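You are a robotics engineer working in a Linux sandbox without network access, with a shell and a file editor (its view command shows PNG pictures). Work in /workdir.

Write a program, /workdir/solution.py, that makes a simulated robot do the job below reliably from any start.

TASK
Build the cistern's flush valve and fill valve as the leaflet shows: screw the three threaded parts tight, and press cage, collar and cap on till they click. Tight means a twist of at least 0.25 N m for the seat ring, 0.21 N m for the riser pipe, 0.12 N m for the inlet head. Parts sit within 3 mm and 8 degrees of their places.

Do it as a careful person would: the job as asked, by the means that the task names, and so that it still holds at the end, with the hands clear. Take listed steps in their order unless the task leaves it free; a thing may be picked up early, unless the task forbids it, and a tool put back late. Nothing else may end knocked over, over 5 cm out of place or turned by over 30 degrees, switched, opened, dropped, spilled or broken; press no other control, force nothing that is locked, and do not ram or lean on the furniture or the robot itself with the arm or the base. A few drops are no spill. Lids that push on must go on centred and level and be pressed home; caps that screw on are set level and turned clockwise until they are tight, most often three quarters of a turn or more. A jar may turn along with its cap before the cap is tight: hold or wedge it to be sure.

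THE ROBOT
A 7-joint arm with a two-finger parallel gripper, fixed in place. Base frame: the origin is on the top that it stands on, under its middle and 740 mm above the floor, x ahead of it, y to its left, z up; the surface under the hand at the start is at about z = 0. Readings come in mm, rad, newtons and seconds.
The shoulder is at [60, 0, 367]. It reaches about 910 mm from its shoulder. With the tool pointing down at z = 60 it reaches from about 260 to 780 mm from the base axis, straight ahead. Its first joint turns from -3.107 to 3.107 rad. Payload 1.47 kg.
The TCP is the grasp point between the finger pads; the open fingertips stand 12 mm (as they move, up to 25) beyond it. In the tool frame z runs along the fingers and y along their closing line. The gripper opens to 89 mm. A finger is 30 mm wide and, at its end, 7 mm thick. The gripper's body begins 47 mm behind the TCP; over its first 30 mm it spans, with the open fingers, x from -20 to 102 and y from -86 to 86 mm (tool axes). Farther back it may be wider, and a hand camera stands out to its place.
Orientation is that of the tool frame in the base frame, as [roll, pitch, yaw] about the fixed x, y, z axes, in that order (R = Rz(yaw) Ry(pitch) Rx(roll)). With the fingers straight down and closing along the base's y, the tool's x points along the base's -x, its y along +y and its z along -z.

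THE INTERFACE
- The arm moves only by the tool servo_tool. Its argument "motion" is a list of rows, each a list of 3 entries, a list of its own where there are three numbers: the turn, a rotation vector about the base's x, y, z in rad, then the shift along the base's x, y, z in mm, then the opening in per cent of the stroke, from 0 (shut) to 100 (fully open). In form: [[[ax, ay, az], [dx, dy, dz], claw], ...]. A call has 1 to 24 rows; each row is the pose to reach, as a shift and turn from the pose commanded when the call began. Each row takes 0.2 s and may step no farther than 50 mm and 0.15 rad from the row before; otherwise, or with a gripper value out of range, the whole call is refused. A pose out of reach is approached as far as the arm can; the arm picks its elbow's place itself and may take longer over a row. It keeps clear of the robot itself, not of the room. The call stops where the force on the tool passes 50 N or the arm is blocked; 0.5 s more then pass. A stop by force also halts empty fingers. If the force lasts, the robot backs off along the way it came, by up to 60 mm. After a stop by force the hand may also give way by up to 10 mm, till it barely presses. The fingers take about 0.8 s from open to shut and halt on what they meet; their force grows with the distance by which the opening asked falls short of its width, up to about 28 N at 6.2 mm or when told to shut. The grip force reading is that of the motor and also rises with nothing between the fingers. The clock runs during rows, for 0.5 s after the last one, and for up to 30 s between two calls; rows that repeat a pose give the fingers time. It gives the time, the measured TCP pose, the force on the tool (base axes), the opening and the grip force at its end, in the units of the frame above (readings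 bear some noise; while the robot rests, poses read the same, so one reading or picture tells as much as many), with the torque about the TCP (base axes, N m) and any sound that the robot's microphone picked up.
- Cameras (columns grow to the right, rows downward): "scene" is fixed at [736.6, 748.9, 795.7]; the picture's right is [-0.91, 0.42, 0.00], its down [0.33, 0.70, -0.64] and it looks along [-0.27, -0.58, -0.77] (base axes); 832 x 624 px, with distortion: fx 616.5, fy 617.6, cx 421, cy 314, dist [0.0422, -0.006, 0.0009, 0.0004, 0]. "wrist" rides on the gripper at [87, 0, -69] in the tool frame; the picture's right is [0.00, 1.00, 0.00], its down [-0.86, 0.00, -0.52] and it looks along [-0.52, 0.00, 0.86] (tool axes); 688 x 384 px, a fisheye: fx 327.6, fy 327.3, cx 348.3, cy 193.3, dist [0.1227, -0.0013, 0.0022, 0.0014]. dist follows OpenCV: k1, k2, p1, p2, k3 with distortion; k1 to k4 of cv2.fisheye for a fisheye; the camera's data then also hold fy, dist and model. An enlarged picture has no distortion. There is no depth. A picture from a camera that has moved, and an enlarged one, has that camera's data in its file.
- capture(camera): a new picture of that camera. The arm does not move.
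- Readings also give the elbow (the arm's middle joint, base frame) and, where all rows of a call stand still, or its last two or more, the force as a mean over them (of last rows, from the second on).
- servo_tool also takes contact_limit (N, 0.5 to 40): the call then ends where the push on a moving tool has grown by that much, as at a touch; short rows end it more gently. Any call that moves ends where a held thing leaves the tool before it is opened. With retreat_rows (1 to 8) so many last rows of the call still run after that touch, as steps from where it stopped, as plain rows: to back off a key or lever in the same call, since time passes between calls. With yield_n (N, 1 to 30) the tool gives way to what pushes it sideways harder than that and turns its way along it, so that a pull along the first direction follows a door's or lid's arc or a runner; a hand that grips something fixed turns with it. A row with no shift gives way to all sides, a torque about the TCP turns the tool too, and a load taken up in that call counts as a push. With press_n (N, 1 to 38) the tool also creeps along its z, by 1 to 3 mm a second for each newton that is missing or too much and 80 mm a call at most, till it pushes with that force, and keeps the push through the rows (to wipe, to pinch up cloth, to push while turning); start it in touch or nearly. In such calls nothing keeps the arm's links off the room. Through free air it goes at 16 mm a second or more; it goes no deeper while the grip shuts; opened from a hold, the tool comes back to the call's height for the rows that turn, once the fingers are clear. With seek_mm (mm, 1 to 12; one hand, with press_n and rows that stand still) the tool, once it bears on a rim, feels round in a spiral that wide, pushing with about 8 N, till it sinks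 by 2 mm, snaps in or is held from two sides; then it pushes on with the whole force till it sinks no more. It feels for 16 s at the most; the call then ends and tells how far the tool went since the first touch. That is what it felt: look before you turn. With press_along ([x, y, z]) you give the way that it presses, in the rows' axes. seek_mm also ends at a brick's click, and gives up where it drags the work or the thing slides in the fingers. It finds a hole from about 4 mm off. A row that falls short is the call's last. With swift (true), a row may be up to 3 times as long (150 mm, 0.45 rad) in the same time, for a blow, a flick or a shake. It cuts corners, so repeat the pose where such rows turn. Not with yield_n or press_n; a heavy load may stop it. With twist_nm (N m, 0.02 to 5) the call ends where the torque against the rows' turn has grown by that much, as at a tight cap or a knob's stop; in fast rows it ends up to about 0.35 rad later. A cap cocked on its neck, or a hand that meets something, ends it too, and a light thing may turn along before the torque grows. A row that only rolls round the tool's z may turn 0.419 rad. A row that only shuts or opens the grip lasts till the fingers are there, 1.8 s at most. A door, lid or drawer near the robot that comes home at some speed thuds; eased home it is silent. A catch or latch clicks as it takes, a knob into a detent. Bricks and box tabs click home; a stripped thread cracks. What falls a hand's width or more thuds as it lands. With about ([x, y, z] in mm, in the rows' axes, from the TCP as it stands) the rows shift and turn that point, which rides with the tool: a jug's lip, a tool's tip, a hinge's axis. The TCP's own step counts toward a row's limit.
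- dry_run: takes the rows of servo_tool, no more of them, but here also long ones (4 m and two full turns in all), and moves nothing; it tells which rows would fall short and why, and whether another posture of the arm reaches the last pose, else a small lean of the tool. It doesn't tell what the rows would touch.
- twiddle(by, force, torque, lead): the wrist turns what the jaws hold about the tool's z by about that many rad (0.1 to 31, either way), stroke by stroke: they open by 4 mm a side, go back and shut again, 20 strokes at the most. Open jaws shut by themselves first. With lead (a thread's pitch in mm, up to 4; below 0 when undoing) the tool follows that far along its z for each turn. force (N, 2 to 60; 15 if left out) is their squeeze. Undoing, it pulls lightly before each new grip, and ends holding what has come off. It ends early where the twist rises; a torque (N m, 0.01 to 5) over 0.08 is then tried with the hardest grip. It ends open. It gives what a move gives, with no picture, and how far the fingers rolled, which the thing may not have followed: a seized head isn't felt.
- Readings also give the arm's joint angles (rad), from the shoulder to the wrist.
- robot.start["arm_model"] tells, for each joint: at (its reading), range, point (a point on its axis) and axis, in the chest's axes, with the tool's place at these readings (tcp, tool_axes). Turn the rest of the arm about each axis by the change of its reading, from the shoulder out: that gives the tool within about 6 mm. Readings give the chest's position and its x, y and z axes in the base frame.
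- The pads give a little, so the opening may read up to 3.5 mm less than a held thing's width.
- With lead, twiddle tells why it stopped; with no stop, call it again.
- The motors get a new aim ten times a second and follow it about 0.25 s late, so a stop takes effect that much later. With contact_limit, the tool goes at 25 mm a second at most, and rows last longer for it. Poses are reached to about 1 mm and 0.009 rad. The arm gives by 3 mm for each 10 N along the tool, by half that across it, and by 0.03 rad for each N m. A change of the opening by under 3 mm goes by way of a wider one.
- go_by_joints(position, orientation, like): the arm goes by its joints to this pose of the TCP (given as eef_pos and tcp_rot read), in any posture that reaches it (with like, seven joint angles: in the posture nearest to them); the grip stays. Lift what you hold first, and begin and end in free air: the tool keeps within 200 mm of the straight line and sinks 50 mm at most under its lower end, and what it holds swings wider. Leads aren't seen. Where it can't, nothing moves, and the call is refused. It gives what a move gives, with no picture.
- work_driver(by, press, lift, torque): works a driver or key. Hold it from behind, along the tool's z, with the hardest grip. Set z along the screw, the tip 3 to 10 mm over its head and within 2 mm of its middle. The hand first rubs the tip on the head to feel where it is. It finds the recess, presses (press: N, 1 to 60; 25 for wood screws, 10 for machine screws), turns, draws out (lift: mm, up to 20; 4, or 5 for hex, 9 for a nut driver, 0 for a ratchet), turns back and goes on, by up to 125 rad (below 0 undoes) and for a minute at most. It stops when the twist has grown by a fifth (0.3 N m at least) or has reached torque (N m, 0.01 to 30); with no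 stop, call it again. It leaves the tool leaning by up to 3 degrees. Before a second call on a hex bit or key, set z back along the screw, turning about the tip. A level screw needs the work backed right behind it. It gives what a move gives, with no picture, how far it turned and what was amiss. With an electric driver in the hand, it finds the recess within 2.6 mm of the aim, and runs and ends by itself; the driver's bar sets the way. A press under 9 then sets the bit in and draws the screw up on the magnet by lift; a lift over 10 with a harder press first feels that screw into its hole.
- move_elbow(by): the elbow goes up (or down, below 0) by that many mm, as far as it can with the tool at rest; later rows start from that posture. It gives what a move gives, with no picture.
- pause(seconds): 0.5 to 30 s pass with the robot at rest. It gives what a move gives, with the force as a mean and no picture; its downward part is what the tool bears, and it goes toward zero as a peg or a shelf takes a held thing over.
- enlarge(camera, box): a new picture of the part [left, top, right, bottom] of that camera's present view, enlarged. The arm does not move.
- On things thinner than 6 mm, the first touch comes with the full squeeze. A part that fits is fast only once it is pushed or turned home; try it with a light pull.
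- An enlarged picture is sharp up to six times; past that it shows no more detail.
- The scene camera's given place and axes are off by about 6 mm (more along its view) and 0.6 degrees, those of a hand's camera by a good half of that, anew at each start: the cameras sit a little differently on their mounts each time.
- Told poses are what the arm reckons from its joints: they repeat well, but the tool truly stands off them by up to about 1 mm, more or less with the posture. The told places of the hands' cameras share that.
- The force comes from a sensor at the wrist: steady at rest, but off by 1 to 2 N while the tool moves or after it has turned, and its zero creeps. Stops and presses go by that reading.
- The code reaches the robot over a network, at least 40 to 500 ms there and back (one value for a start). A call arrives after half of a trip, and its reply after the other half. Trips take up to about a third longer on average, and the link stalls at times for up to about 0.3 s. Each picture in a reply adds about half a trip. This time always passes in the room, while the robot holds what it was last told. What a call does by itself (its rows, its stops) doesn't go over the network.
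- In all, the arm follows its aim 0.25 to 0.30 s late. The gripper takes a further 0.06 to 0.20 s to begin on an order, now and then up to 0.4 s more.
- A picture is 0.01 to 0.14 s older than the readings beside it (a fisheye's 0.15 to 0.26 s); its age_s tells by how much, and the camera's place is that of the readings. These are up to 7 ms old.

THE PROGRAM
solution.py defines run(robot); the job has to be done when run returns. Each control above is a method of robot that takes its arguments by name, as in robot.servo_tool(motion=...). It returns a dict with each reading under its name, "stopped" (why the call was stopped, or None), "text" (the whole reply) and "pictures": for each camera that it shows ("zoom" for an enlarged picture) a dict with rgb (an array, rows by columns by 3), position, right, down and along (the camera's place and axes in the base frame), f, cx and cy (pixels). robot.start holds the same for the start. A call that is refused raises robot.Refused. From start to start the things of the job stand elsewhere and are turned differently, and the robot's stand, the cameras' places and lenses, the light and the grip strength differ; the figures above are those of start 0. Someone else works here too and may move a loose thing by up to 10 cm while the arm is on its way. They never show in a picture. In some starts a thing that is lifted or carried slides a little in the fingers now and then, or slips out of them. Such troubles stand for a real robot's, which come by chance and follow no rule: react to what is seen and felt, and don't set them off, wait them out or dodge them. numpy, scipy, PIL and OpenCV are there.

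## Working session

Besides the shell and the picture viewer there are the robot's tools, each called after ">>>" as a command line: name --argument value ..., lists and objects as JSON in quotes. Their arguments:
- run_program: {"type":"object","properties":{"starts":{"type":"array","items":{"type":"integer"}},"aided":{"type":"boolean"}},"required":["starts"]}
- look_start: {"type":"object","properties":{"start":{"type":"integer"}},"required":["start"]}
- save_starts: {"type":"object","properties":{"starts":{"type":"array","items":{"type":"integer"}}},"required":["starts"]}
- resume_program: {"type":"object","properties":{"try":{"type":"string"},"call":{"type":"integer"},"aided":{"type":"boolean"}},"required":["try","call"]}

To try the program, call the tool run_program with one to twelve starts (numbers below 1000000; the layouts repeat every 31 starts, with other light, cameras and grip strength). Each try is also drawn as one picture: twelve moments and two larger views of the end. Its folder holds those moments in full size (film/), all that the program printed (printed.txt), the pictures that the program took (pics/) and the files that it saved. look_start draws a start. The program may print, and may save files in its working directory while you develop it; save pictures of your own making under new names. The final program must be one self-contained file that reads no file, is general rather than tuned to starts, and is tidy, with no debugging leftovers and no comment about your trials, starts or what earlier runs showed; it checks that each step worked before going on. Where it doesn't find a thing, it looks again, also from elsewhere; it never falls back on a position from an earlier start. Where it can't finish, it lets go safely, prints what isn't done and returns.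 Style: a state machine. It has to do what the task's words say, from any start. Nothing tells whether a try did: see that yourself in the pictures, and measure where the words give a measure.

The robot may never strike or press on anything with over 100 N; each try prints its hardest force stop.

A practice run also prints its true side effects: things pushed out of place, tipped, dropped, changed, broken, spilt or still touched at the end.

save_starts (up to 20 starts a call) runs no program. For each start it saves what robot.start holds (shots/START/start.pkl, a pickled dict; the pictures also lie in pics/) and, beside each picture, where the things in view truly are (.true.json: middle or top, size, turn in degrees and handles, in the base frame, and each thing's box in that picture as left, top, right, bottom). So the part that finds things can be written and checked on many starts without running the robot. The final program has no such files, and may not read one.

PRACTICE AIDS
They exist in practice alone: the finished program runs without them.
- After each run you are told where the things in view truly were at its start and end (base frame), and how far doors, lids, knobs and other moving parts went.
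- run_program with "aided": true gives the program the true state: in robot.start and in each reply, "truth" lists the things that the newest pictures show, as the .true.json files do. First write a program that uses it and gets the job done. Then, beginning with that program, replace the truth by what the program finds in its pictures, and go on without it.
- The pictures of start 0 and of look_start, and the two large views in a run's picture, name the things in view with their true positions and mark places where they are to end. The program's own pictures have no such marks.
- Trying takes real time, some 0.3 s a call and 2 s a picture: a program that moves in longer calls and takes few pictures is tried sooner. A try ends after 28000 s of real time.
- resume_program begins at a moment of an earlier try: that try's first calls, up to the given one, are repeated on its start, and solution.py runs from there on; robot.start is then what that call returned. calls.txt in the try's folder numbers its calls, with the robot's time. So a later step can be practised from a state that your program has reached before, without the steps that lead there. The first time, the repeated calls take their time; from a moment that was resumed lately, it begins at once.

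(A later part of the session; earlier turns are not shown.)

>>> run_program --starts '[235,223,245,232,238,224,217,226,229,241,243,247]'

```text
start 235: the program ran to its end; ended at 1134 s after 687 calls; force stops 0; side effects: none; picture: runs/047_start235/film.png
truly, at the start (base frame, mm): outlet gasket middle [338.0, 448.0, 4.0], turned 154.0 degrees; flush seal middle [170.0, 137.0, 4.0], turned -93.0 degrees; overflow tube middle [406.0, 182.0, 75.0], turned 62.0 degrees; flush float middle [291.0, 121.0, 13.0], turned 105.0 degrees; inlet washer middle [337.0, 192.0, 4.0], turned -30.0 degrees; fill float middle [580.0, 167.0, 22.0], turned -149.0 degrees; inlet filter middle [462.0, 364.0, 15.0], turned -134.0 degrees; diaphragm middle [467.0, 230.0, 8.0], turned -64.0 degrees; seat ring middle [20.0, 430.0, 14.0], turned 144.0 degrees; guide cage middle [17.0, 296.0, 47.0], turned 91.0 degrees; riser pipe middle [584.0, 376.0, 81.0], turned -9.0 degrees; inlet head middle [669.0, 263.0, 19.0], turned -95.0 degrees; head cap middle [376.0, 88.0, 11.0], turned 24.0 degrees; peg block middle [584.0, 376.0, 20.0], turned -9.0 degrees; leaflet middle [255.0, 623.0, 133.0], turned -3.0 degrees
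truly, at the end (base frame, mm): outlet gasket middle [246.0, 280.0, 34.0], turned 153.0 degrees; flush seal middle [245.0, 280.0, 59.0], turned -41.0 degrees; overflow tube middle [245.0, 280.0, 128.0], turned 88.0 degrees; inlet washer middle [360.0, 280.0, 34.0], turned -24.0 degrees; fill float middle [360.0, 280.0, 116.0], turned -124.0 degrees; seat ring middle [245.0, 280.0, 52.0], turned 167.0 degrees; guide cage middle [245.0, 280.0, 103.0], turned 49.0 degrees; overflow collar middle [245.0, 280.0, 207.0], turned 112.0 degrees; riser pipe middle [360.0, 280.0, 105.0], turned 58.0 degrees; inlet head middle [360.0, 280.0, 176.0], turned -2.0 degrees; head cap middle [360.0, 280.0, 197.0], turned 52.0 degrees
1133 Both valves are built.

start 223: the program ran to its end; ended at 720 s after 428 calls; force stops 0; side effects: none; picture: runs/047_start223/film.png
truly, at the start (base frame, mm): outlet gasket middle [458.0, 214.0, 4.0], turned -33.0 degrees; flush seal middle [238.0, 318.0, 4.0], turned 141.0 degrees; overflow tube middle [182.0, -201.0, 75.0], turned -171.0 degrees; flush float middle [349.0, 318.0, 13.0], turned -49.0 degrees; inlet washer middle [105.0, -234.0, 4.0], turned 61.0 degrees; fill float middle [253.0, -325.0, 22.0], turned 86.0 degrees; inlet filter middle [227.0, -261.0, 15.0], turned -68.0 degrees; diaphragm middle [420.0, -528.0, 8.0], turned -1.0 degrees; seat ring middle [504.0, 321.0, 14.0], turned 157.0 degrees; guide cage middle [268.0, 118.0, 47.0], turned -94.0 degrees; overflow collar middle [180.0, 77.0, 14.0], turned 180.0 degrees; riser pipe middle [328.0, -343.0, 81.0], turned -95.0 degrees; inlet head middle [498.0, -457.0, 19.0], turned 106.0 degrees; head cap middle [416.0, -177.0, 11.0], turned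 6.0 degrees; peg block middle [328.0, -343.0, 20.0], turned -95.0 degrees; leaflet middle [581.0, -88.0, 133.0], turned -98.0 degrees
truly, at the end (base frame, mm): outlet gasket middle [280.0, -44.0, 34.0], turned -43.0 degrees; flush seal middle [238.0, 318.0, 4.0], turned 141.0 degrees; overflow tube middle [100.0, -379.0, 75.0], turned 179.0 degrees; flush float middle [349.0, 318.0, 13.0], turned -49.0 degrees; inlet washer middle [280.0, -160.0, 34.0], turned 45.0 degrees; fill float middle [239.0, -480.0, 22.0], turned 151.0 degrees; inlet filter middle [159.0, -519.0, 15.0], turned -30.0 degrees; diaphragm middle [420.0, -528.0, 8.0], turned -1.0 degrees; seat ring middle [280.0, -45.0, 58.0], turned -160.0 degrees; guide cage middle [271.0, 119.0, 47.0], turned -95.0 degrees; overflow collar middle [141.0, 321.0, 14.0], turned -92.0 degrees; riser pipe middle [38.0, -550.0, 67.0], turned 120.0 degrees; inlet head middle [498.0, -457.0, 19.0], turned 106.0 degrees; head cap middle [416.0, -177.0, 11.0], turned 6.0 degrees; leaflet middle [581.0, -88.0, 133.0], turned -98.0 degrees
464 Setback: the hand cannot get at the head cap.
481 Setback: the hand cannot get at the head cap.
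498 Setback: the hand cannot get at the head cap.
624 Setback: there is no room to turn the seat ring.
643 Setback: there is no room to turn the seat ring.
650 Setback: there is no room to turn the seat ring.
656 Setback: there is no room to turn the seat ring.
663 Setback: there is no room to turn the seat ring.
669 Setback: there is no room to turn the seat ring.
675 Setback: there is no room to turn the seat ring.
682 Setback: there is no room to turn the seat ring.
689 Setback: there is no room to turn the seat ring.
695 Setback: there is no room to turn the seat ring.
701 Setback: there is no room to turn the seat ring.
708 Setback: there is no room to turn the seat ring.
715 Setback: there is no room to turn the seat ring.
720 Not done: the seat ring.
720 Not done: the riser pipe.
720 Not done: the flush seal.
720 Not done: the fill float.
720 Not done: the overflow tube.
720 Not done: the inlet filter.
720 Not done: the flush float.
720 Not done: the inlet head.
720 Not done: the guide cage.
720 Not done: the diaphragm.
720 Not done: the overflow collar.
720 Not done: the head cap.

start 245: the program ran to its end; ended at 1288 s after 705 calls; force stops 0; side effects: none; picture: runs/047_start245/film.png
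truly, at the start (base frame, mm): outlet gasket middle [222.0, -421.0, 4.0], turned -74.0 degrees; flush seal middle [306.0, -165.0, 4.0], turned 173.0 degrees; overflow tube middle [352.0, -171.0, 75.0], turned -150.0 degrees; flush float middle [796.0, -294.0, 13.0], turned 108.0 degrees; inlet washer middle [155.0, -338.0, 4.0], turned -140.0 degrees; fill float middle [78.0, -476.0, 22.0], turned 23.0 degrees; inlet filter middle [196.0, -213.0, 7.0], turned 19.0 degrees; diaphragm middle [101.0, -257.0, 8.0], turned 130.0 degrees; seat ring middle [592.0, -208.0, 14.0], turned -121.0 degrees; guide cage middle [631.0, -378.0, 47.0], turned 28.0 degrees; overflow collar middle [492.0, -248.0, 14.0], turned -111.0 degrees; riser pipe middle [-30.0, -264.0, 81.0], turned 165.0 degrees; inlet head middle [103.0, -193.0, 19.0], turned 4.0 degrees; head cap middle [-15.0, -365.0, 11.0], turned -18.0 degrees
truly, at the end (base frame, mm): outlet gasket middle [356.0, -280.0, 34.0], turned -49.0 degrees; overflow tube middle [356.0, -280.0, 128.0], turned -163.0 degrees; inlet washer middle [240.0, -281.0, 34.0], turned -127.0 degrees; fill float middle [240.0, -280.0, 116.0], turned 54.0 degrees; seat ring middle [355.0, -280.0, 52.0], turned -83.0 degrees; guide cage middle [355.0, -280.0, 103.0], turned 18.0 degrees; overflow collar middle [356.0, -280.0, 207.0], turned -125.0 degrees; riser pipe middle [240.0, -280.0, 105.0], turned -83.0 degrees; inlet head middle [240.0, -280.0, 176.0], turned 124.0 degrees; head cap middle [240.0, -280.0, 197.0], turned 26.0 degrees; peg block middle [-30.0, -264.0, 20.0], turned 165.0 degrees
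205 Setback: the flush float slipped out of the fingers.
1288 Both valves are built.

start 232: the program ran to its end; ended at 1036 s after 734 calls; force stops 0; side effects: none; picture: runs/047_start232/film.png
truly, at the start (base frame, mm): outlet gasket middle [497.0, -76.0, 4.0], turned -147.0 degrees; flush seal middle [626.0, 284.0, 4.0], turned 27.0 degrees; overflow tube middle [289.0, 93.0, 75.0], turned -65.0 degrees; flush float middle [681.0, 94.0, 13.0], turned 69.0 degrees; inlet washer middle [174.0, -47.0, 4.0], turned -170.0 degrees; fill float middle [307.0, -73.0, 22.0], turned 40.0 degrees; inlet filter middle [311.0, -3.0, 15.0], turned 53.0 degrees; diaphragm middle [418.0, -201.0, 8.0], turned -107.0 degrees; seat ring middle [514.0, 265.0, 14.0], turned -40.0 degrees; guide cage middle [593.0, 170.0, 47.0], turned 144.0 degrees; overflow collar middle [797.0, 252.0, 14.0], turned -72.0 degrees; riser pipe middle [304.0, -205.0, 81.0], turned -135.0 degrees; inlet head middle [182.0, -216.0, 19.0], turned -128.0 degrees; head cap middle [120.0, -386.0, 11.0], turned -115.0 degrees; leaflet middle [729.0, -164.0, 133.0], turned -134.0 degrees; peg block middle [304.0, -205.0, 20.0], turned -135.0 degrees
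truly, at the end (base frame, mm): outlet gasket middle [485.0, 88.0, 34.0], turned -166.0 degrees; flush seal middle [484.0, 88.0, 59.0], turned 12.0 degrees; overflow tube middle [484.0, 89.0, 128.0], turned -75.0 degrees; inlet washer middle [404.0, 7.0, 34.0], turned -110.0 degrees; fill float middle [403.0, 7.0, 116.0], turned 58.0 degrees; seat ring middle [484.0, 88.0, 52.0], turned 18.0 degrees; guide cage middle [484.0, 88.0, 103.0], turned 139.0 degrees; overflow collar middle [484.0, 89.0, 207.0], turned -78.0 degrees; riser pipe middle [403.0, 7.0, 105.0], turned -34.0 degrees; inlet head middle [403.0, 7.0, 176.0], turned 9.0 degrees; head cap middle [403.0, 7.0, 197.0], turned -45.0 degrees; peg block middle [304.0, -205.0, 20.0], turned -135.0 degrees
79 Setback: the overflow collar is not where it was.
154 Setback: the inlet washer slipped out of the fingers.
214 Setback: the outlet gasket slipped out of the fingers.
237 Setback: the outlet gasket is not on its valve.
976 Setback: the head cap slipped out of the fingers.
1036 Both valves are built.

start 238: the program ran to its end; ended at 867 s after 601 calls; force stops 0; side effects: none; picture: runs/047_start238/film.png
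truly, at the start (base frame, mm): outlet gasket middle [521.0, -61.0, 4.0], turned -8.0 degrees; flush seal middle [465.0, 282.0, 4.0], turned -44.0 degrees; overflow tube middle [239.0, 58.0, 75.0], turned -178.0 degrees; flush float middle [221.0, 166.0, 13.0], turned -110.0 degrees; inlet washer middle [310.0, -79.0, 4.0], turned -10.0 degrees; fill float middle [346.0, -245.0, 22.0], turned -79.0 degrees; inlet filter middle [346.0, -30.0, 15.0], turned 173.0 degrees; diaphragm middle [254.0, -271.0, 8.0], turned 32.0 degrees; seat ring middle [696.0, 206.0, 14.0], turned 150.0 degrees; guide cage middle [633.0, 139.0, 47.0], turned 75.0 degrees; overflow collar middle [698.0, 433.0, 14.0], turned -50.0 degrees; riser pipe middle [231.0, -182.0, 81.0], turned -122.0 degrees; inlet head middle [405.0, -76.0, 19.0], turned -68.0 degrees; head cap middle [276.0, -14.0, 11.0], turned -13.0 degrees
truly, at the end (base frame, mm): outlet gasket middle [449.0, 124.0, 34.0], turned 17.0 degrees; overflow tube middle [449.0, 124.0, 128.0], turned -179.0 degrees; inlet washer middle [368.0, 43.0, 34.0], turned 12.0 degrees; fill float middle [368.0, 43.0, 116.0], turned -32.0 degrees; seat ring middle [449.0, 124.0, 52.0], turned -147.0 degrees; guide cage middle [449.0, 124.0, 103.0], turned 80.0 degrees; overflow collar middle [449.0, 124.0, 207.0], turned -67.0 degrees; riser pipe middle [368.0, 42.0, 105.0], turned -8.0 degrees; inlet head middle [368.0, 42.0, 176.0], turned 28.0 degrees; head cap middle [368.0, 42.0, 197.0], turned -2.0 degrees
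867 Both valves are built.

start 224: the program ran to its end; ended at 1188 s after 722 calls; force stops 0; side effects: none; picture: runs/047_start224/film.png
truly, at the start (base frame, mm): outlet gasket middle [567.0, 131.0, 4.0], turned -101.0 degrees; flush seal middle [684.0, 424.0, 4.0], turned 95.0 degrees; overflow tube middle [291.0, 238.0, 75.0], turned 137.0 degrees; flush float middle [543.0, 286.0, 13.0], turned -39.0 degrees; inlet washer middle [413.0, 21.0, 4.0], turned -116.0 degrees; fill float middle [192.0, 167.0, 22.0], turned 35.0 degrees; inlet filter middle [333.0, -20.0, 29.0], turned 167.0 degrees; diaphragm middle [231.0, 91.0, 8.0], turned -146.0 degrees; seat ring middle [546.0, 436.0, 14.0], turned -108.0 degrees; guide cage middle [331.0, 418.0, 47.0], turned 148.0 degrees; overflow collar middle [621.0, 302.0, 14.0], turned -81.0 degrees; riser pipe middle [272.0, -65.0, 81.0], turned -144.0 degrees; inlet head middle [452.0, -22.0, 19.0], turned 39.0 degrees; head cap middle [135.0, -317.0, 11.0], turned -81.0 degrees; leaflet middle [679.0, -30.0, 133.0], turned -126.0 degrees; peg block middle [272.0, -65.0, 20.0], turned -144.0 degrees
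truly, at the end (base frame, mm): outlet gasket middle [450.0, 194.0, 34.0], turned -89.0 degrees; flush seal middle [450.0, 195.0, 59.0], turned 87.0 degrees; overflow tube middle [449.0, 195.0, 128.0], turned 117.0 degrees; inlet washer middle [369.0, 113.0, 34.0], turned -103.0 degrees; fill float middle [368.0, 113.0, 116.0], turned 0.0 degrees; seat ring middle [449.0, 194.0, 52.0], turned -61.0 degrees; guide cage middle [449.0, 194.0, 103.0], turned 117.0 degrees; overflow collar middle [449.0, 195.0, 207.0], turned -83.0 degrees; riser pipe middle [368.0, 113.0, 105.0], turned -47.0 degrees; inlet head middle [368.0, 113.0, 176.0], turned 137.0 degrees; head cap middle [368.0, 113.0, 197.0], turned 17.0 degrees; peg block middle [272.0, -65.0, 20.0], turned -144.0 degrees
94 Setback: the inlet filter slipped out of the fingers.
699 Setback: the fill float slipped out of the fingers.
1188 Both valves are built.

start 217: the program ran to its end; ended at 1067 s after 643 calls; force stops 0; side effects: none; picture: runs/047_start217/film.png
truly, at the start (base frame, mm): outlet gasket middle [504.0, 271.0, 4.0], turned -15.0 degrees; flush seal middle [548.0, 521.0, 4.0], turned 44.0 degrees; overflow tube middle [152.0, -245.0, 75.0], turned -55.0 degrees; flush float middle [645.0, 376.0, 13.0], turned 165.0 degrees; inlet washer middle [301.0, -126.0, 4.0], turned 35.0 degrees; fill float middle [441.0, -217.0, 22.0], turned -117.0 degrees; inlet filter middle [292.0, 121.0, 15.0], turned -26.0 degrees; diaphragm middle [230.0, 16.0, 8.0], turned 120.0 degrees; seat ring middle [798.0, 176.0, 14.0], turned 74.0 degrees; guide cage middle [629.0, 6.0, 47.0], turned -64.0 degrees; overflow collar middle [493.0, 402.0, 14.0], turned -123.0 degrees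; riser pipe middle [375.0, -134.0, 81.0], turned -135.0 degrees; inlet head middle [201.0, -110.0, 19.0], turned 116.0 degrees; head cap middle [256.0, -284.0, 11.0], turned -161.0 degrees
truly, at the end (base frame, mm): outlet gasket middle [555.0, 159.0, 34.0], turned -28.0 degrees; flush seal middle [555.0, 159.0, 59.0], turned 17.0 degrees; overflow tube middle [555.0, 159.0, 128.0], turned 32.0 degrees; inlet washer middle [474.0, 77.0, 34.0], turned 70.0 degrees; fill float middle [474.0, 78.0, 116.0], turned -78.0 degrees; seat ring middle [555.0, 159.0, 52.0], turned 141.0 degrees; guide cage middle [555.0, 159.0, 103.0], turned 101.0 degrees; overflow collar middle [555.0, 159.0, 207.0], turned -149.0 degrees; riser pipe middle [474.0, 78.0, 105.0], turned -41.0 degrees; inlet head middle [474.0, 78.0, 176.0], turned -156.0 degrees; head cap middle [474.0, 78.0, 197.0], turned -95.0 degrees; peg block middle [375.0, -134.0, 20.0], turned -135.0 degrees
807 Setback: the guide cage slipped out of the fingers.
1067 Both valves are built.

start 226: the program ran to its end; ended at 992 s after 712 calls; force stops 0; side effects: none; picture: runs/047_start226/film.png
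truly, at the start (base frame, mm): outlet gasket middle [648.0, 107.0, 4.0], turned -136.0 degrees; flush seal middle [566.0, 237.0, 4.0], turned -98.0 degrees; overflow tube middle [386.0, -199.0, 75.0], turned 25.0 degrees; flush float middle [679.0, 237.0, 13.0], turned -55.0 degrees; inlet washer middle [377.0, 244.0, 4.0], turned 51.0 degrees; fill float middle [263.0, 67.0, 22.0], turned 115.0 degrees; inlet filter middle [302.0, -360.0, 8.0], turned 54.0 degrees; diaphragm middle [299.0, -281.0, 8.0], turned 4.0 degrees; seat ring middle [607.0, 330.0, 14.0], turned 45.0 degrees; guide cage middle [544.0, -9.0, 47.0], turned -99.0 degrees; overflow collar middle [752.0, 307.0, 14.0], turned -45.0 degrees; riser pipe middle [308.0, -152.0, 81.0], turned -121.0 degrees; inlet head middle [332.0, 136.0, 19.0], turned 154.0 degrees; head cap middle [81.0, -206.0, 11.0], turned 133.0 degrees; leaflet middle [718.0, -108.0, 133.0], turned -135.0 degrees; peg block middle [308.0, -152.0, 20.0], turned -121.0 degrees
truly, at the end (base frame, mm): outlet gasket middle [520.0, 123.0, 34.0], turned -131.0 degrees; flush seal middle [520.0, 124.0, 59.0], turned -106.0 degrees; overflow tube middle [520.0, 123.0, 128.0], turned 73.0 degrees; inlet washer middle [438.0, 42.0, 34.0], turned 14.0 degrees; fill float middle [439.0, 42.0, 116.0], turned 102.0 degrees; seat ring middle [520.0, 124.0, 52.0], turned 89.0 degrees; guide cage middle [520.0, 124.0, 103.0], turned -83.0 degrees; overflow collar middle [520.0, 123.0, 207.0], turned -53.0 degrees; riser pipe middle [438.0, 42.0, 105.0], turned -24.0 degrees; inlet head middle [438.0, 42.0, 176.0], turned -151.0 degrees; head cap middle [438.0, 42.0, 197.0], turned -136.0 degrees; peg block middle [309.0, -152.0, 20.0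], turned -121.0 degrees
992 Both valves are built.

start 229: the program ran to its end; ended at 1013 s after 682 calls; force stops 0; side effects: none; picture: runs/047_start229/film.png
truly, at the start (base frame, mm): outlet gasket middle [420.0, 222.0, 4.0], turned 170.0 degrees; flush seal middle [694.0, 399.0, 4.0], turned -120.0 degrees; overflow tube middle [269.0, -158.0, 75.0], turned 32.0 degrees; flush float middle [680.0, 233.0, 13.0], turned -79.0 degrees; inlet washer middle [310.0, 10.0, 4.0], turned 180.0 degrees; fill float middle [212.0, -294.0, 22.0], turned 116.0 degrees; inlet filter middle [212.0, -177.0, 15.0], turned -141.0 degrees; diaphragm middle [512.0, -85.0, 8.0], turned 173.0 degrees; seat ring middle [618.0, 325.0, 14.0], turned -32.0 degrees; guide cage middle [768.0, 185.0, 47.0], turned 177.0 degrees; overflow collar middle [672.0, 471.0, 14.0], turned -51.0 degrees; riser pipe middle [333.0, -190.0, 81.0], turned -129.0 degrees; inlet head middle [298.0, 113.0, 19.0], turned -158.0 degrees; head cap middle [450.0, -213.0, 11.0], turned 97.0 degrees; leaflet middle [730.0, -81.0, 133.0], turned -135.0 degrees; peg block middle [333.0, -190.0, 20.0], turned -129.0 degrees
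truly, at the end (base frame, mm): outlet gasket middle [520.0, 124.0, 34.0], turned 157.0 degrees; flush seal middle [520.0, 124.0, 59.0], turned -105.0 degrees; overflow tube middle [521.0, 124.0, 128.0], turned 85.0 degrees; inlet washer middle [439.0, 42.0, 34.0], turned 179.0 degrees; fill float middle [438.0, 42.0, 116.0], turned -175.0 degrees; seat ring middle [520.0, 124.0, 52.0], turned 14.0 degrees; guide cage middle [520.0, 124.0, 103.0], turned 144.0 degrees; overflow collar middle [521.0, 124.0, 207.0], turned -75.0 degrees; riser pipe middle [438.0, 42.0, 105.0], turned -27.0 degrees; inlet head middle [438.0, 42.0, 176.0], turned -101.0 degrees; head cap middle [438.0, 42.0, 197.0], turned 132.0 degrees; peg block middle [333.0, -190.0, 20.0], turned -129.0 degrees
169 Setback: the fingers met something on their way to the outlet gasket.
1013 Both valves are built.

start 241: the program ran to its end; ended at 1027 s after 620 calls; force stops 0; side effects: none; picture: runs/047_start241/film.png
truly, at the start (base frame, mm): outlet gasket middle [475.0, 343.0, 4.0], turned -48.0 degrees; flush seal middle [591.0, 160.0, 4.0], turned -162.0 degrees; overflow tube middle [297.0, -110.0, 23.0], turned 6.0 degrees; flush float middle [538.0, 48.0, 13.0], turned 46.0 degrees; inlet washer middle [286.0, 229.0, 4.0], turned -18.0 degrees; fill float middle [435.0, -44.0, 22.0], turned -128.0 degrees; inlet filter middle [78.0, -296.0, 15.0], turned 132.0 degrees; diaphragm middle [257.0, -255.0, 8.0], turned -10.0 degrees; seat ring middle [330.0, 286.0, 14.0], turned 43.0 degrees; guide cage middle [598.0, 322.0, 47.0], turned -140.0 degrees; overflow collar middle [617.0, 483.0, 14.0], turned 24.0 degrees; riser pipe middle [350.0, -163.0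, 81.0], turned -145.0 degrees; inlet head middle [322.0, 178.0, 19.0], turned 122.0 degrees; head cap middle [221.0, 24.0, 11.0], turned 139.0 degrees; peg block middle [350.0, -163.0, 20.0], turned -145.0 degrees; leaflet middle [705.0, -76.0, 133.0], turned -130.0 degrees
truly, at the end (base frame, mm): outlet gasket middle [449.0, 123.0, 34.0], turned -71.0 degrees; overflow tube middle [449.0, 124.0, 128.0], turned 168.0 degrees; inlet washer middle [368.0, 43.0, 34.0], turned -60.0 degrees; fill float middle [367.0, 42.0, 116.0], turned -115.0 degrees; seat ring middle [449.0, 124.0, 52.0], turned 74.0 degrees; guide cage middle [449.0, 124.0, 103.0], turned -153.0 degrees; overflow collar middle [449.0, 124.0, 207.0], turned 0.0 degrees; riser pipe middle [368.0, 42.0, 105.0], turned -46.0 degrees; inlet head middle [368.0, 42.0, 176.0], turned 170.0 degrees; head cap middle [368.0, 42.0, 197.0], turned 154.0 degrees
1027 Both valves are built.

start 243: the program ran to its end; ended at 795 s after 595 calls; force stops 0; side effects: none; picture: runs/047_start243/film.png
truly, at the start (base frame, mm): outlet gasket middle [378.0, 196.0, 4.0], turned -53.0 degrees; flush seal middle [705.0, 330.0, 4.0], turned 12.0 degrees; overflow tube middle [494.0, -101.0, 75.0], turned -150.0 degrees; flush float middle [593.0, -15.0, 13.0], turned -40.0 degrees; inlet washer middle [667.0, 20.0, 4.0], turned 151.0 degrees; fill float middle [385.0, -258.0, 22.0], turned 47.0 degrees; inlet filter middle [315.0, -282.0, 15.0], turned -37.0 degrees; diaphragm middle [289.0, -6.0, 8.0], turned 178.0 degrees; seat ring middle [814.0, 295.0, 14.0], turned -39.0 degrees; guide cage middle [686.0, 184.0, 47.0], turned -146.0 degrees; overflow collar middle [630.0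, 422.0, 14.0], turned 88.0 degrees; riser pipe middle [360.0, -151.0, 81.0], turned -139.0 degrees; inlet head middle [328.0, -74.0, 19.0], turned -100.0 degrees; head cap middle [127.0, -249.0, 11.0], turned 164.0 degrees; peg block middle [360.0, -151.0, 20.0], turned -139.0 degrees
truly, at the end (base frame, mm): outlet gasket middle [520.0, 123.0, 34.0], turned -71.0 degrees; flush seal middle [520.0, 123.0, 59.0], turned -1.0 degrees; overflow tube middle [520.0, 124.0, 128.0], turned -121.0 degrees; inlet washer middle [439.0, 42.0, 34.0], turned 152.0 degrees; fill float middle [439.0, 42.0, 116.0], turned 92.0 degrees; seat ring middle [520.0, 124.0, 52.0], turned 16.0 degrees; guide cage middle [520.0, 124.0, 103.0], turned -147.0 degrees; overflow collar middle [520.0, 124.0, 207.0], turned 67.0 degrees; riser pipe middle [438.0, 42.0, 105.0], turned -44.0 degrees; inlet head middle [438.0, 42.0, 176.0], turned -3.0 degrees; head cap middle [438.0, 42.0, 197.0], turned -114.0 degrees; peg block middle [360.0, -151.0, 20.0], turned -139.0 degrees
795 Both valves are built.

start 247: the program ran to its end; ended at 825 s after 580 calls; force stops 0; side effects: none; picture: runs/047_start247/film.png
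truly, at the start (base frame, mm): outlet gasket middle [558.0, -406.0, 4.0], turned 97.0 degrees; flush seal middle [505.0, -109.0, 4.0], turned -149.0 degrees; overflow tube middle [188.0, -142.0, 75.0], turned -8.0 degrees; flush float middle [679.0, -306.0, 13.0], turned -130.0 degrees; inlet washer middle [381.0, -131.0, 4.0], turned -106.0 degrees; fill float middle [118.0, -205.0, 22.0], turned -91.0 degrees; inlet filter middle [292.0, -436.0, 15.0], turned -34.0 degrees; diaphragm middle [-177.0, -441.0, 8.0], turned -121.0 degrees; seat ring middle [286.0, -160.0, 14.0], turned 150.0 degrees; guide cage middle [605.0, -75.0, 47.0], turned 26.0 degrees; overflow collar middle [471.0, -233.0, 14.0], turned -104.0 degrees; riser pipe middle [-24.0, -343.0, 81.0], turned -165.0 degrees; inlet head middle [207.0, -389.0, 19.0], turned 159.0 degrees; head cap middle [48.0, -472.0, 11.0], turned 173.0 degrees
truly, at the end (base frame, mm): outlet gasket middle [355.0, -281.0, 34.0], turned 92.0 degrees; overflow tube middle [355.0, -281.0, 128.0], turned -4.0 degrees; fill float middle [240.0, -280.0, 116.0], turned -74.0 degrees; seat ring middle [355.0, -280.0, 52.0], turned -156.0 degrees; guide cage middle [355.0, -280.0, 103.0], turned -9.0 degrees; overflow collar middle [355.0, -281.0, 207.0], turned -118.0 degrees; riser pipe middle [240.0, -280.0, 105.0], turned -59.0 degrees; inlet head middle [240.0, -280.0, 176.0], turned -113.0 degrees; head cap middle [240.0, -280.0, 197.0], turned -153.0 degrees; peg block middle [-24.0, -343.0, 20.0], turned -165.0 degrees
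825 Both valves are built.
```

```bash
cd /workdir; cut -c1-230 runs/047_start223/trace.txt | head -150
```

```text
   0.0 ===== DECIDE outlet gasket None call 0 real 0 cpu 0
   0.0 ===== FIND_BASE outlet gasket None call 0 real 0 cpu 0
   0.0 base scene 0.29 ((0.19, 0.00), (0.11, 0.67)) 
   0.0 base wrist 0.86 ((0.12, 0.00), (0.37, 0.50)) 
   0.0 leaflet 0.20 [797.92 -33.29 0] -90.71 
   0.0 stub scene outlet [296.77 -47.16 31.83] 0.26  <n001>
   0.0 stub scene inlet [290.47 -170.44 48.99] 0.73  <n002>
   8.3 base wrist 0.98 ((0.13, 0.00), (0.36, 0.44)) 
   8.3 stub wrist outlet [280.17 -48.64 56.61] 0.65  <n003>
   8.3 stub wrist inlet [281.17 -162.78 53.51] 0.69  <n004>
   8.3 mount wrist [-0.05 -0.73 1.49] [-0.861 0.264 0.143] ([281.03 -47.27 30], [280.85 -163.29 30]) 0.88 
  13.9 stub wrist outlet [283.33 -46.58 54.44] 0.79  <n005>
  13.9 stub wrist inlet [282.92 -161.54 55.85] 0.85  <n006>
  13.9 mount wrist [1.43 -0.16 4.01] [0.375 -0.565 -0.008] ([280.4 -45.12 30], [280.19 -160.73 30]) 1.00 
  19.5 stub wrist outlet [280.63 -44.06 52.55] 0.87  <n007>
  19.5 stub wrist inlet [280.1 -159.78 53.71] 0.80  <n008>
  19.5 mount wrist [0.94 0.59 4.67] [-1.18 -2.66 -0.56] ([280.14 -44.78 30], [279.91 -160.29 30]) 1.17 
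  23.5 base scene 0.08 ((0.06, 0.00), (0.05, 0.03)) 
  23.5 mount scene [-5.16 -0.4 -3.77] [-0.56 8.55 -0.9] ([280.14 -44.78 30], [279.91 -160.29 30]) 0.86 
  23.5 leaflet 0.15 [394.22 -98.09 0] -128.31 
  23.5 ===== DECIDE outlet gasket None call 24 real 63 cpu 7
  23.5 ===== SURVEY outlet gasket None call 24 real 63 cpu 7
  25.9 identify scene outlet gasket 0.70 ((outlet gasket, 0.84)) [459.79 215.97 4] [0.000 0.000 1.000]  <n009>
  25.9 identify scene inlet washer 0.73 ((inlet washer, 0.75)) [103.16 -234.71 4] [0.000 0.000 1.000]  <n010>
  25.9 identify scene seat ring 0.32 ((seat ring, 0.53)) [507.62 323.66 14] [0.000 0.000 1.000]  <n011>
  25.9 identify scene riser pipe 0.51 ((riser pipe, 0.51)) [327.44 -345.87 81] [0.000 0.000 1.000]  <n012>
  25.9 peg block [327.44 -345.87 0] 85.42 
  25.9 identify scene fill float 0.86 ((fill float, 0.51), (overflow collar, 0.18)) [251.26 -327.8 22] [0.000 0.000 1.000]  <n013>
  25.9 identify scene overflow tube 0.21 ((overflow tube, 0.18)) [223.34 -203.21 75] [0.000 0.000 1.000]  <n014>
  25.9 identify scene inlet filter 0.74 ((inlet filter, 0.68)) [226.09 -262.28 14.5] [0.000 0.000 1.000]  <n015>
  25.9 identify scene flush float 0.77 ((flush float, 0.70), (head cap, 0.48)) [351.57 322.32 13] [0.000 0.000 1.000]  <n016>
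  25.9 identify scene guide cage 0.89 ((guide cage, 0.71)) [268.83 120.68 46.5] [0.000 0.000 1.000]  <n017>
  25.9 identify scene diaphragm 0.76 ((diaphragm, 0.77)) [419.37 -532.39 8] [0.000 0.000 1.000]  <n018>
  25.9 identify scene overflow collar 0.20 ((fill float, 0.12), (overflow collar, 0.36)) [179.49 78.99 14] [0.000 0.000 1.000]  <n019>
  25.9 identify scene head cap 0.23 ((flush float, 0.21), (head cap, 0.19)) [506.05 -217.42 13] [0.000 0.000 1.000]  <n020>
  25.9 identify scene overflow tube 0.25 ((overflow tube, 0.22)) [239.89 -9.02 46.06] [1.000 0.011 -0.029]  <n021>
  25.9 identify scene overflow tube 0.22 ((overflow tube, 0.16)) [222.86 -203.52 75] [0.000 0.000 1.000]  <n022>
  25.9 identify scene overflow tube 0.21 ((overflow tube, 0.21)) [231.24 -78.23 46.89] [0.050 -0.993 -0.108]  <n023>
  25.9 identify scene inlet head 0.33 ((inlet head, 0.16)) [252.64 305.5 19.32] [-0.880 0.473 -0.035]  <n024>
  25.9 identify scene inlet head 0.29 ((inlet head, 0.24)) [292.16 -37.02 18.5] [0.000 0.000 1.000]  <n025>
  25.9 identify scene inlet head 0.24 ((inlet head, 0.19)) [228.31 -18.63 49.92] [-0.999 0.019 -0.038]  <n026>
  25.9 identify scene overflow collar 0.41 ((fill float, 0.36), (overflow collar, 0.38)) [179.49 79.02 14] [0.000 0.000 1.000]  <n027>
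  25.9 identify scene overflow collar 0.32 ((fill float, 0.24), (overflow collar, 0.18)) [252.64 -329.05 22] [0.000 0.000 1.000]  <n028>
  25.9 identify scene overflow collar 0.27 ((fill float, 0.29), (overflow collar, 0.17)) [246.64 -329.23 36] [0.000 0.000 1.000]  <n029>
  25.9 identify scene head cap 0.37 ((flush float, 0.26), (head cap, 0.25)) [501.77 -208.91 20.54] [0.014 -0.462 0.887]  <n030>
  25.9 identify scene head cap 0.20 ((flush float, 0.46), (head cap, 0.34)) [686.3 -212.31 23.18] [0.725 -0.098 0.682]  <n031>
  76.2 askew 0.59 [239.55 319.69 3.6] [-0.004 0.002 1.000] 0.00 
  76.2 identify wrist flush seal 0.38 ((flush seal, 0.58)) [239.62 319.4 3.5] [0.000 0.000 1.000]  <n032>
  76.2 identify wrist overflow tube 0.25 ((overflow tube, 0.64)) [182.56 -200.68 75] [0.000 0.000 1.000]  <n033>
  76.2 identify wrist inlet head 0.21 ((inlet head, 0.12)) [253.11 -209.11 18.5] [0.000 0.000 -1.000]  <n034>
  76.2 identify wrist overflow collar 0.29 ((fill float, 0.23), (overflow collar, 0.18)) [263.17 -329.73 36] [0.000 0.000 1.000]  <n035>
  76.2 identify wrist head cap 0.85 ((flush float, 0.26), (head cap, 0.77)) [417.34 -176.45 10.5] [0.000 0.000 1.000]  <n036>
  76.2 askew 0.35 [326.9 -186.68 21.37] [0.958 -0.002 -0.287] 0.00 
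  76.2 identify wrist inlet head 0.35 ((inlet head, 0.17)) [341.23 -220.43 46.83] [0.987 -0.163 0.004]  <n037>
  76.2 identify wrist inlet head 0.30 ((inlet head, 0.28)) [134.38 -162.14 24.29] [-0.701 -0.713 0.005]  <n038>
  76.2 identify wrist inlet head 0.28 ((inlet head, 0.19)) [342.03 -154.56 47.34] [0.938 0.347 0.019]  <n039>
  76.2 identify scene inlet head 0.29 ((inlet head, 0.22)) [272.15 237.85 19.89] [0.743 -0.661 -0.105]  <n040>
  76.2 identify scene inlet head 0.29 ((inlet head, 0.15)) [215.74 477.74 19.5] [-0.876 0.479 -0.056]  <n041>
  76.2 identify scene inlet head 0.27 ((inlet head, 0.24)) [277.3 -49.23 48.36] [0.768 0.640 -0.021]  <n042>
  76.2 identify scene overflow collar 0.42 ((fill float, 0.37), (overflow collar, 0.39)) [186.98 78.45 20.04] [0.820 -0.572 -0.003]  <n043>
  76.2 identify scene overflow collar 0.33 ((fill float, 0.24), (overflow collar, 0.23)) [245.05 -331.11 36] [0.000 0.000 1.000]  <n044>
  76.2 identify scene overflow collar 0.27 ((fill float, 0.28), (overflow collar, 0.18)) [247.43 -329 36] [0.000 0.000 1.000]  <n045>
 116.4 identify wrist inlet head 0.27 ((inlet head, 0.12)) [270.24 -92.72 48.5] [-0.000 -0.000 -1.000]  <n046>
 116.4 identify wrist inlet head 0.23 ((inlet head, 0.31)) [283.3 -47.32 48.5] [-0.000 -0.000 -1.000]  <n047>
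 116.4 identify wrist overflow collar 0.64 ((fill float, 0.14), (overflow collar, 0.67)) [180.04 76.88 14] [0.000 0.000 1.000]  <n048>
 116.4 identify scene inlet head 0.21 ((inlet head, 0.24)) [497.42 -215.83 18.5] [0.000 0.000 1.000]  <n049>
 116.4 identify scene inlet head 0.20 ((inlet head, 0.25)) [258.79 -63.01 70] [0.000 0.000 1.000]  <n050>
 116.4 askew 0.28 [323.18 -42.43 52.11] [0.999 -0.019 -0.037] 32.77 
 116.4 identify wrist inlet head 0.52 ((inlet head, 0.26)) [323.27 -33.99 47.53] [1.000 0.012 -0.020]  <n051>
 116.4 askew 0.27 [323.7 -35.23 19.47] [0.999 -0.001 -0.053] 0.00 
 116.4 identify wrist inlet head 0.36 ((inlet head, 0.24)) [322.08 -21.35 19.35] [0.996 0.086 -0.038]  <n052>
 116.4 identify wrist inlet head 0.30 ((inlet head, 0.20)) [260.24 -95.09 49.48] [-0.980 0.194 0.042]  <n053>
 116.4 identify scene inlet head 0.31 ((inlet head, 0.28)) [294.84 -33.51 19.24] [0.725 0.689 -0.026]  <n054>
 116.4 identify scene inlet head 0.27 ((inlet head, 0.14)) [225.41 305.03 19.26] [-0.913 0.408 0.014]  <n055>
 116.4 identify scene inlet head 0.26 ((inlet head, 0.26)) [223.21 362.09 19.15] [-0.901 0.434 -0.016]  <n056>
 147.2 askew 0.31 [258.6 5.18 52.36] [0.003 0.697 -0.717] 27.81 
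 147.2 identify wrist inlet head 0.30 ((inlet head, 0.13)) [255.68 40.22 48.5] [0.000 0.000 1.000]  <n057>
 147.2 identify wrist inlet head 0.28 ((inlet head, 0.33)) [281.53 -24.86 48.5] [0.000 0.000 1.000]  <n058>
 147.2 identify wrist inlet head 0.23 ((inlet head, 0.16)) [318.93 25.83 48.5] [-0.000 -0.000 -1.000]  <n059>
 147.2 identify scene inlet head 0.21 ((inlet head, 0.12)) [138.96 236.88 18.5] [0.000 0.000 1.000]  <n060>
 147.2 askew 0.33 [320.28 4.16 48.02] [1.000 -0.016 -0.001] 29.01 
 147.2 identify wrist inlet head 0.58 ((inlet head, 0.30)) [319.45 -49.43 19.23] [1.000 -0.002 -0.025]  <n061>
 147.2 askew 0.36 [-5.1 -226.37 25.48] [-0.002 -0.495 0.869] 0.00 
 147.2 identify wrist inlet head 0.38 ((inlet head, 0.27)) [-49.71 -239.16 19.04] [-0.860 0.510 -0.004]  <n062>
 147.2 askew 0.37 [245.8 -40.38 23.56] [-0.957 0.002 0.291] 0.00 
 147.2 identify wrist inlet head 0.32 ((inlet head, 0.16)) [254.57 3.98 48.65] [0.053 0.999 -0.004]  <n063>
 147.2 identify scene inlet head 0.35 ((inlet head, 0.20)) [115.78 558.11 19.63] [0.964 -0.264 0.035]  <n064>
 147.2 identify scene inlet head 0.32 ((inlet head, 0.28)) [271.81 -51.55 48.5] [0.000 0.000 1.000]  <n065>
 147.2 identify scene inlet head 0.29 ((inlet head, 0.22)) [258.05 572.71 19.26] [-0.897 0.442 0.014]  <n066>
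 184.7 askew 0.40 [255.29 -209.9 51.43] [-0.971 0.002 0.239] 28.55 
 184.7 identify wrist inlet head 0.30 ((inlet head, 0.16)) [255.71 -235.76 48.5] [-0.000 -0.000 -1.000]  <n067>
 184.7 identify scene inlet head 0.21 ((inlet head, 0.14)) [227.56 -16 48.5] [-0.000 -0.000 -1.000]  <n068>
 184.7 askew 0.41 [313.92 -182.56 19.53] [1.000 -0.001 0.029] 0.00 
 184.7 identify wrist inlet head 0.50 ((inlet head, 0.41)) [313.92 -182.63 19.53] [1.000 -0.001 0.029]  <n069>
 184.7 askew 0.31 [200.26 -241.85 52.72] [-0.366 0.648 -0.668] 28.24 
 184.7 identify wrist inlet head 0.33 ((inlet head, 0.23)) [184.53 -186.91 19.35] [-0.913 -0.405 -0.038]  <n070>
 184.7 identify wrist inlet head 0.29 ((inlet head, 0.34)) [160 -126.42 19.03] [-0.928 -0.372 0.001]  <n071>
 184.7 identify scene inlet head 0.31 ((inlet head, 0.30)) [271.88 -51.65 48.5] [0.000 0.000 1.000]  <n072>
 184.7 identify scene inlet head 0.29 ((inlet head, 0.24)) [271.94 257.12 19.55] [0.784 -0.618 -0.061]  <n073>
 184.7 identify scene inlet head 0.27 ((inlet head, 0.26)) [246.56 223.88 19.63] [-0.801 0.598 0.035]  <n074>
 217.9 identify wrist inlet head 0.29 ((inlet head, 0.54)) [497.38 -458.98 18.5] [0.000 0.000 1.000]  <n075>
 223.6 stub wrist outlet [280.18 -44.85 52.28] 0.82  <n076>
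 223.6 stub wrist inlet [279.76 -160.24 54.12] 0.85  <n077>
 223.6 mount wrist [1.07 0.39 5.35] [-1.07 -2.58 1.74] ([280.02 -44.98 30], [280 -160.23 30]) 1.34 
 230.5 stub wrist outlet [279.94 -45.42 51.75] 0.77  <n078>
 230.5 stub wrist inlet [279.85 -159.96 52.79] 0.80  <n079>
 230.5 mount wrist [1.06 0.4 5.31] [-1.03 -2.53 1.45] ([280.01 -44.99 30], [279.96 -160.22 30]) 1.33 
 230.5 ===== DECIDE outlet gasket None call 129 real 592 cpu 167
 230.5 ===== PICK outlet gasket overflow tube call 129 real 602 cpu 174
 230.5 grip ([235.15 -1.02 138.89 -0.26 0 0], 0.00, 0.00, False, 24.16, 41, -10.68) 
 241.9 refresh inlet washer (0.86, [2.8 0.05 0]) 
 241.9 refresh riser pipe None 
 241.9 refresh fill float None 
 241.9 refresh inlet filter (0.95, [1.21 1.07 0]) 
 241.9 refresh overflow tube (0.64, [0.33 -1.1 0]) 
 241.9 identify wrist overflow tube 0.64 ((overflow tube, 0.80)) [182.07 -201.52 75] [0.000 0.000 1.000]  <n080>
 241.9 grip ([235.61 -1.03 138.89 -0.26 0 0], 0.00, 0.00, False, 24.00, 41, -18.68) 
 248.0 gripped 24.80 25 28.00 (-0.10, -0.70, 0.50) [-0.065 0.023 0.011] 
 249.4 ===== DECIDE outlet gasket overflow tube call 140 real 621 cpu 175
 249.4 ===== SET_DOWN outlet gasket overflow tube call 140 real 621 cpu 175
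 250.4 in hand [0.55 0.39 62.8] [0.004 0.002 -1.000] moved [0.51 0.39 -1.1] 0.68  <n081>
 257.3 in hand [0.17 0.33 62.93] [0.002 0.001 -1.000] moved [-0.384 -0.057 0.124] 0.64  <n082>
 264.4 set down [100.04 -379.46 76.27] [-0.006 -0.003 1.000] 1.20 (0.00, 0.40, -0.10) 
 267.6 ===== DECIDE outlet gasket overflow tube call 150 real 655 cpu 180
 267.6 ===== PICK outlet gasket fill float call 150 real 661 cpu 186
 267.6 grip ([378.89 -1.04 42.81 -1.32 0.34 0.09], -0.35, 9.43, True, 16.18, 67, 54.21) 
 278.9 refresh inlet washer (0.81, [0.019 0.018 0.000]) 
 278.9 refresh riser pipe (0.61, [-0.729 0.746 0.000]) 
 278.9 refresh fill float (0.86, [2.43 2.38 0]) 
 278.9 refresh inlet filter (0.79, [0.045 0.006 0.000]) 
 278.9 refresh head cap (0.77, [0.976 -0.937 0.000]) 
 278.9 refresh overflow tube None 
 278.9 grip ([378.07 -1.03 42.81 -1.32 0.34 0.09], -0.35, 9.43, True, 14.00, 67, 48.39) 
 282.9 refresh inlet washer (0.75, [-1.15 0.89 0]) 
 282.9 refresh riser pipe (0.21, [3.46 1.6 0]) 
 282.9 refresh fill float (0.83, [0.002 -0.016 0.000]) 
 282.9 refresh inlet filter (0.80, [0.011 -0.021 0.000]) 
 282.9 refresh head cap (0.76, [-0.785 0.680 0.000]) 
 282.9 refresh overflow tube None 
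 282.9 identify wrist fill float 0.51 ((overflow collar, 0.21), (fill float, 0.85)) [252.65 -325.89 22] [0.000 0.000 1.000]  <n083>
 282.9 grip ([377.95 -1.03 42.81 -1.32 0.34 0.09], -0.35, 9.43, True, 14.89, 67, 47.50) 
 289.6 gripped 51.50 51 28.30 (-0.40, -0.10, 0.40) [-0.455 -0.050 -0.208] 
 291.0 ===== DECIDE outlet gasket fill float call 166 real 693 cpu 189
 291.0 ===== SET_DOWN outlet gasket fill float call 166 real 693 cpu 189
 292.1 in hand [8.82 -0.12 17.72] [-0.348 0.001 -0.937] moved [-0.317 -0.118 -0.859] 0.88  <n084>
 300.1 in hand [8.47 0.39 17.86] [-0.347 0.001 -0.938] moved [-0.344 0.506 0.136] 0.91  <n085>
 304.2 set down [239.95 -480.25 22.92] [-0.001 0.004 1.000] 0.82 (-0.70, 0.10, -0.20) 
 307.0 ===== DECIDE outlet gasket fill float call 177 real 718 cpu 190
 307.0 ===== PICK outlet gasket inlet filter call 177 real 724 cpu 196
 307.0 grip ([313.07 -1.02 46.66 -1.03 0.56 0.33], -0.65, 15.03, True, 8.47, 26, 73.20) 
```

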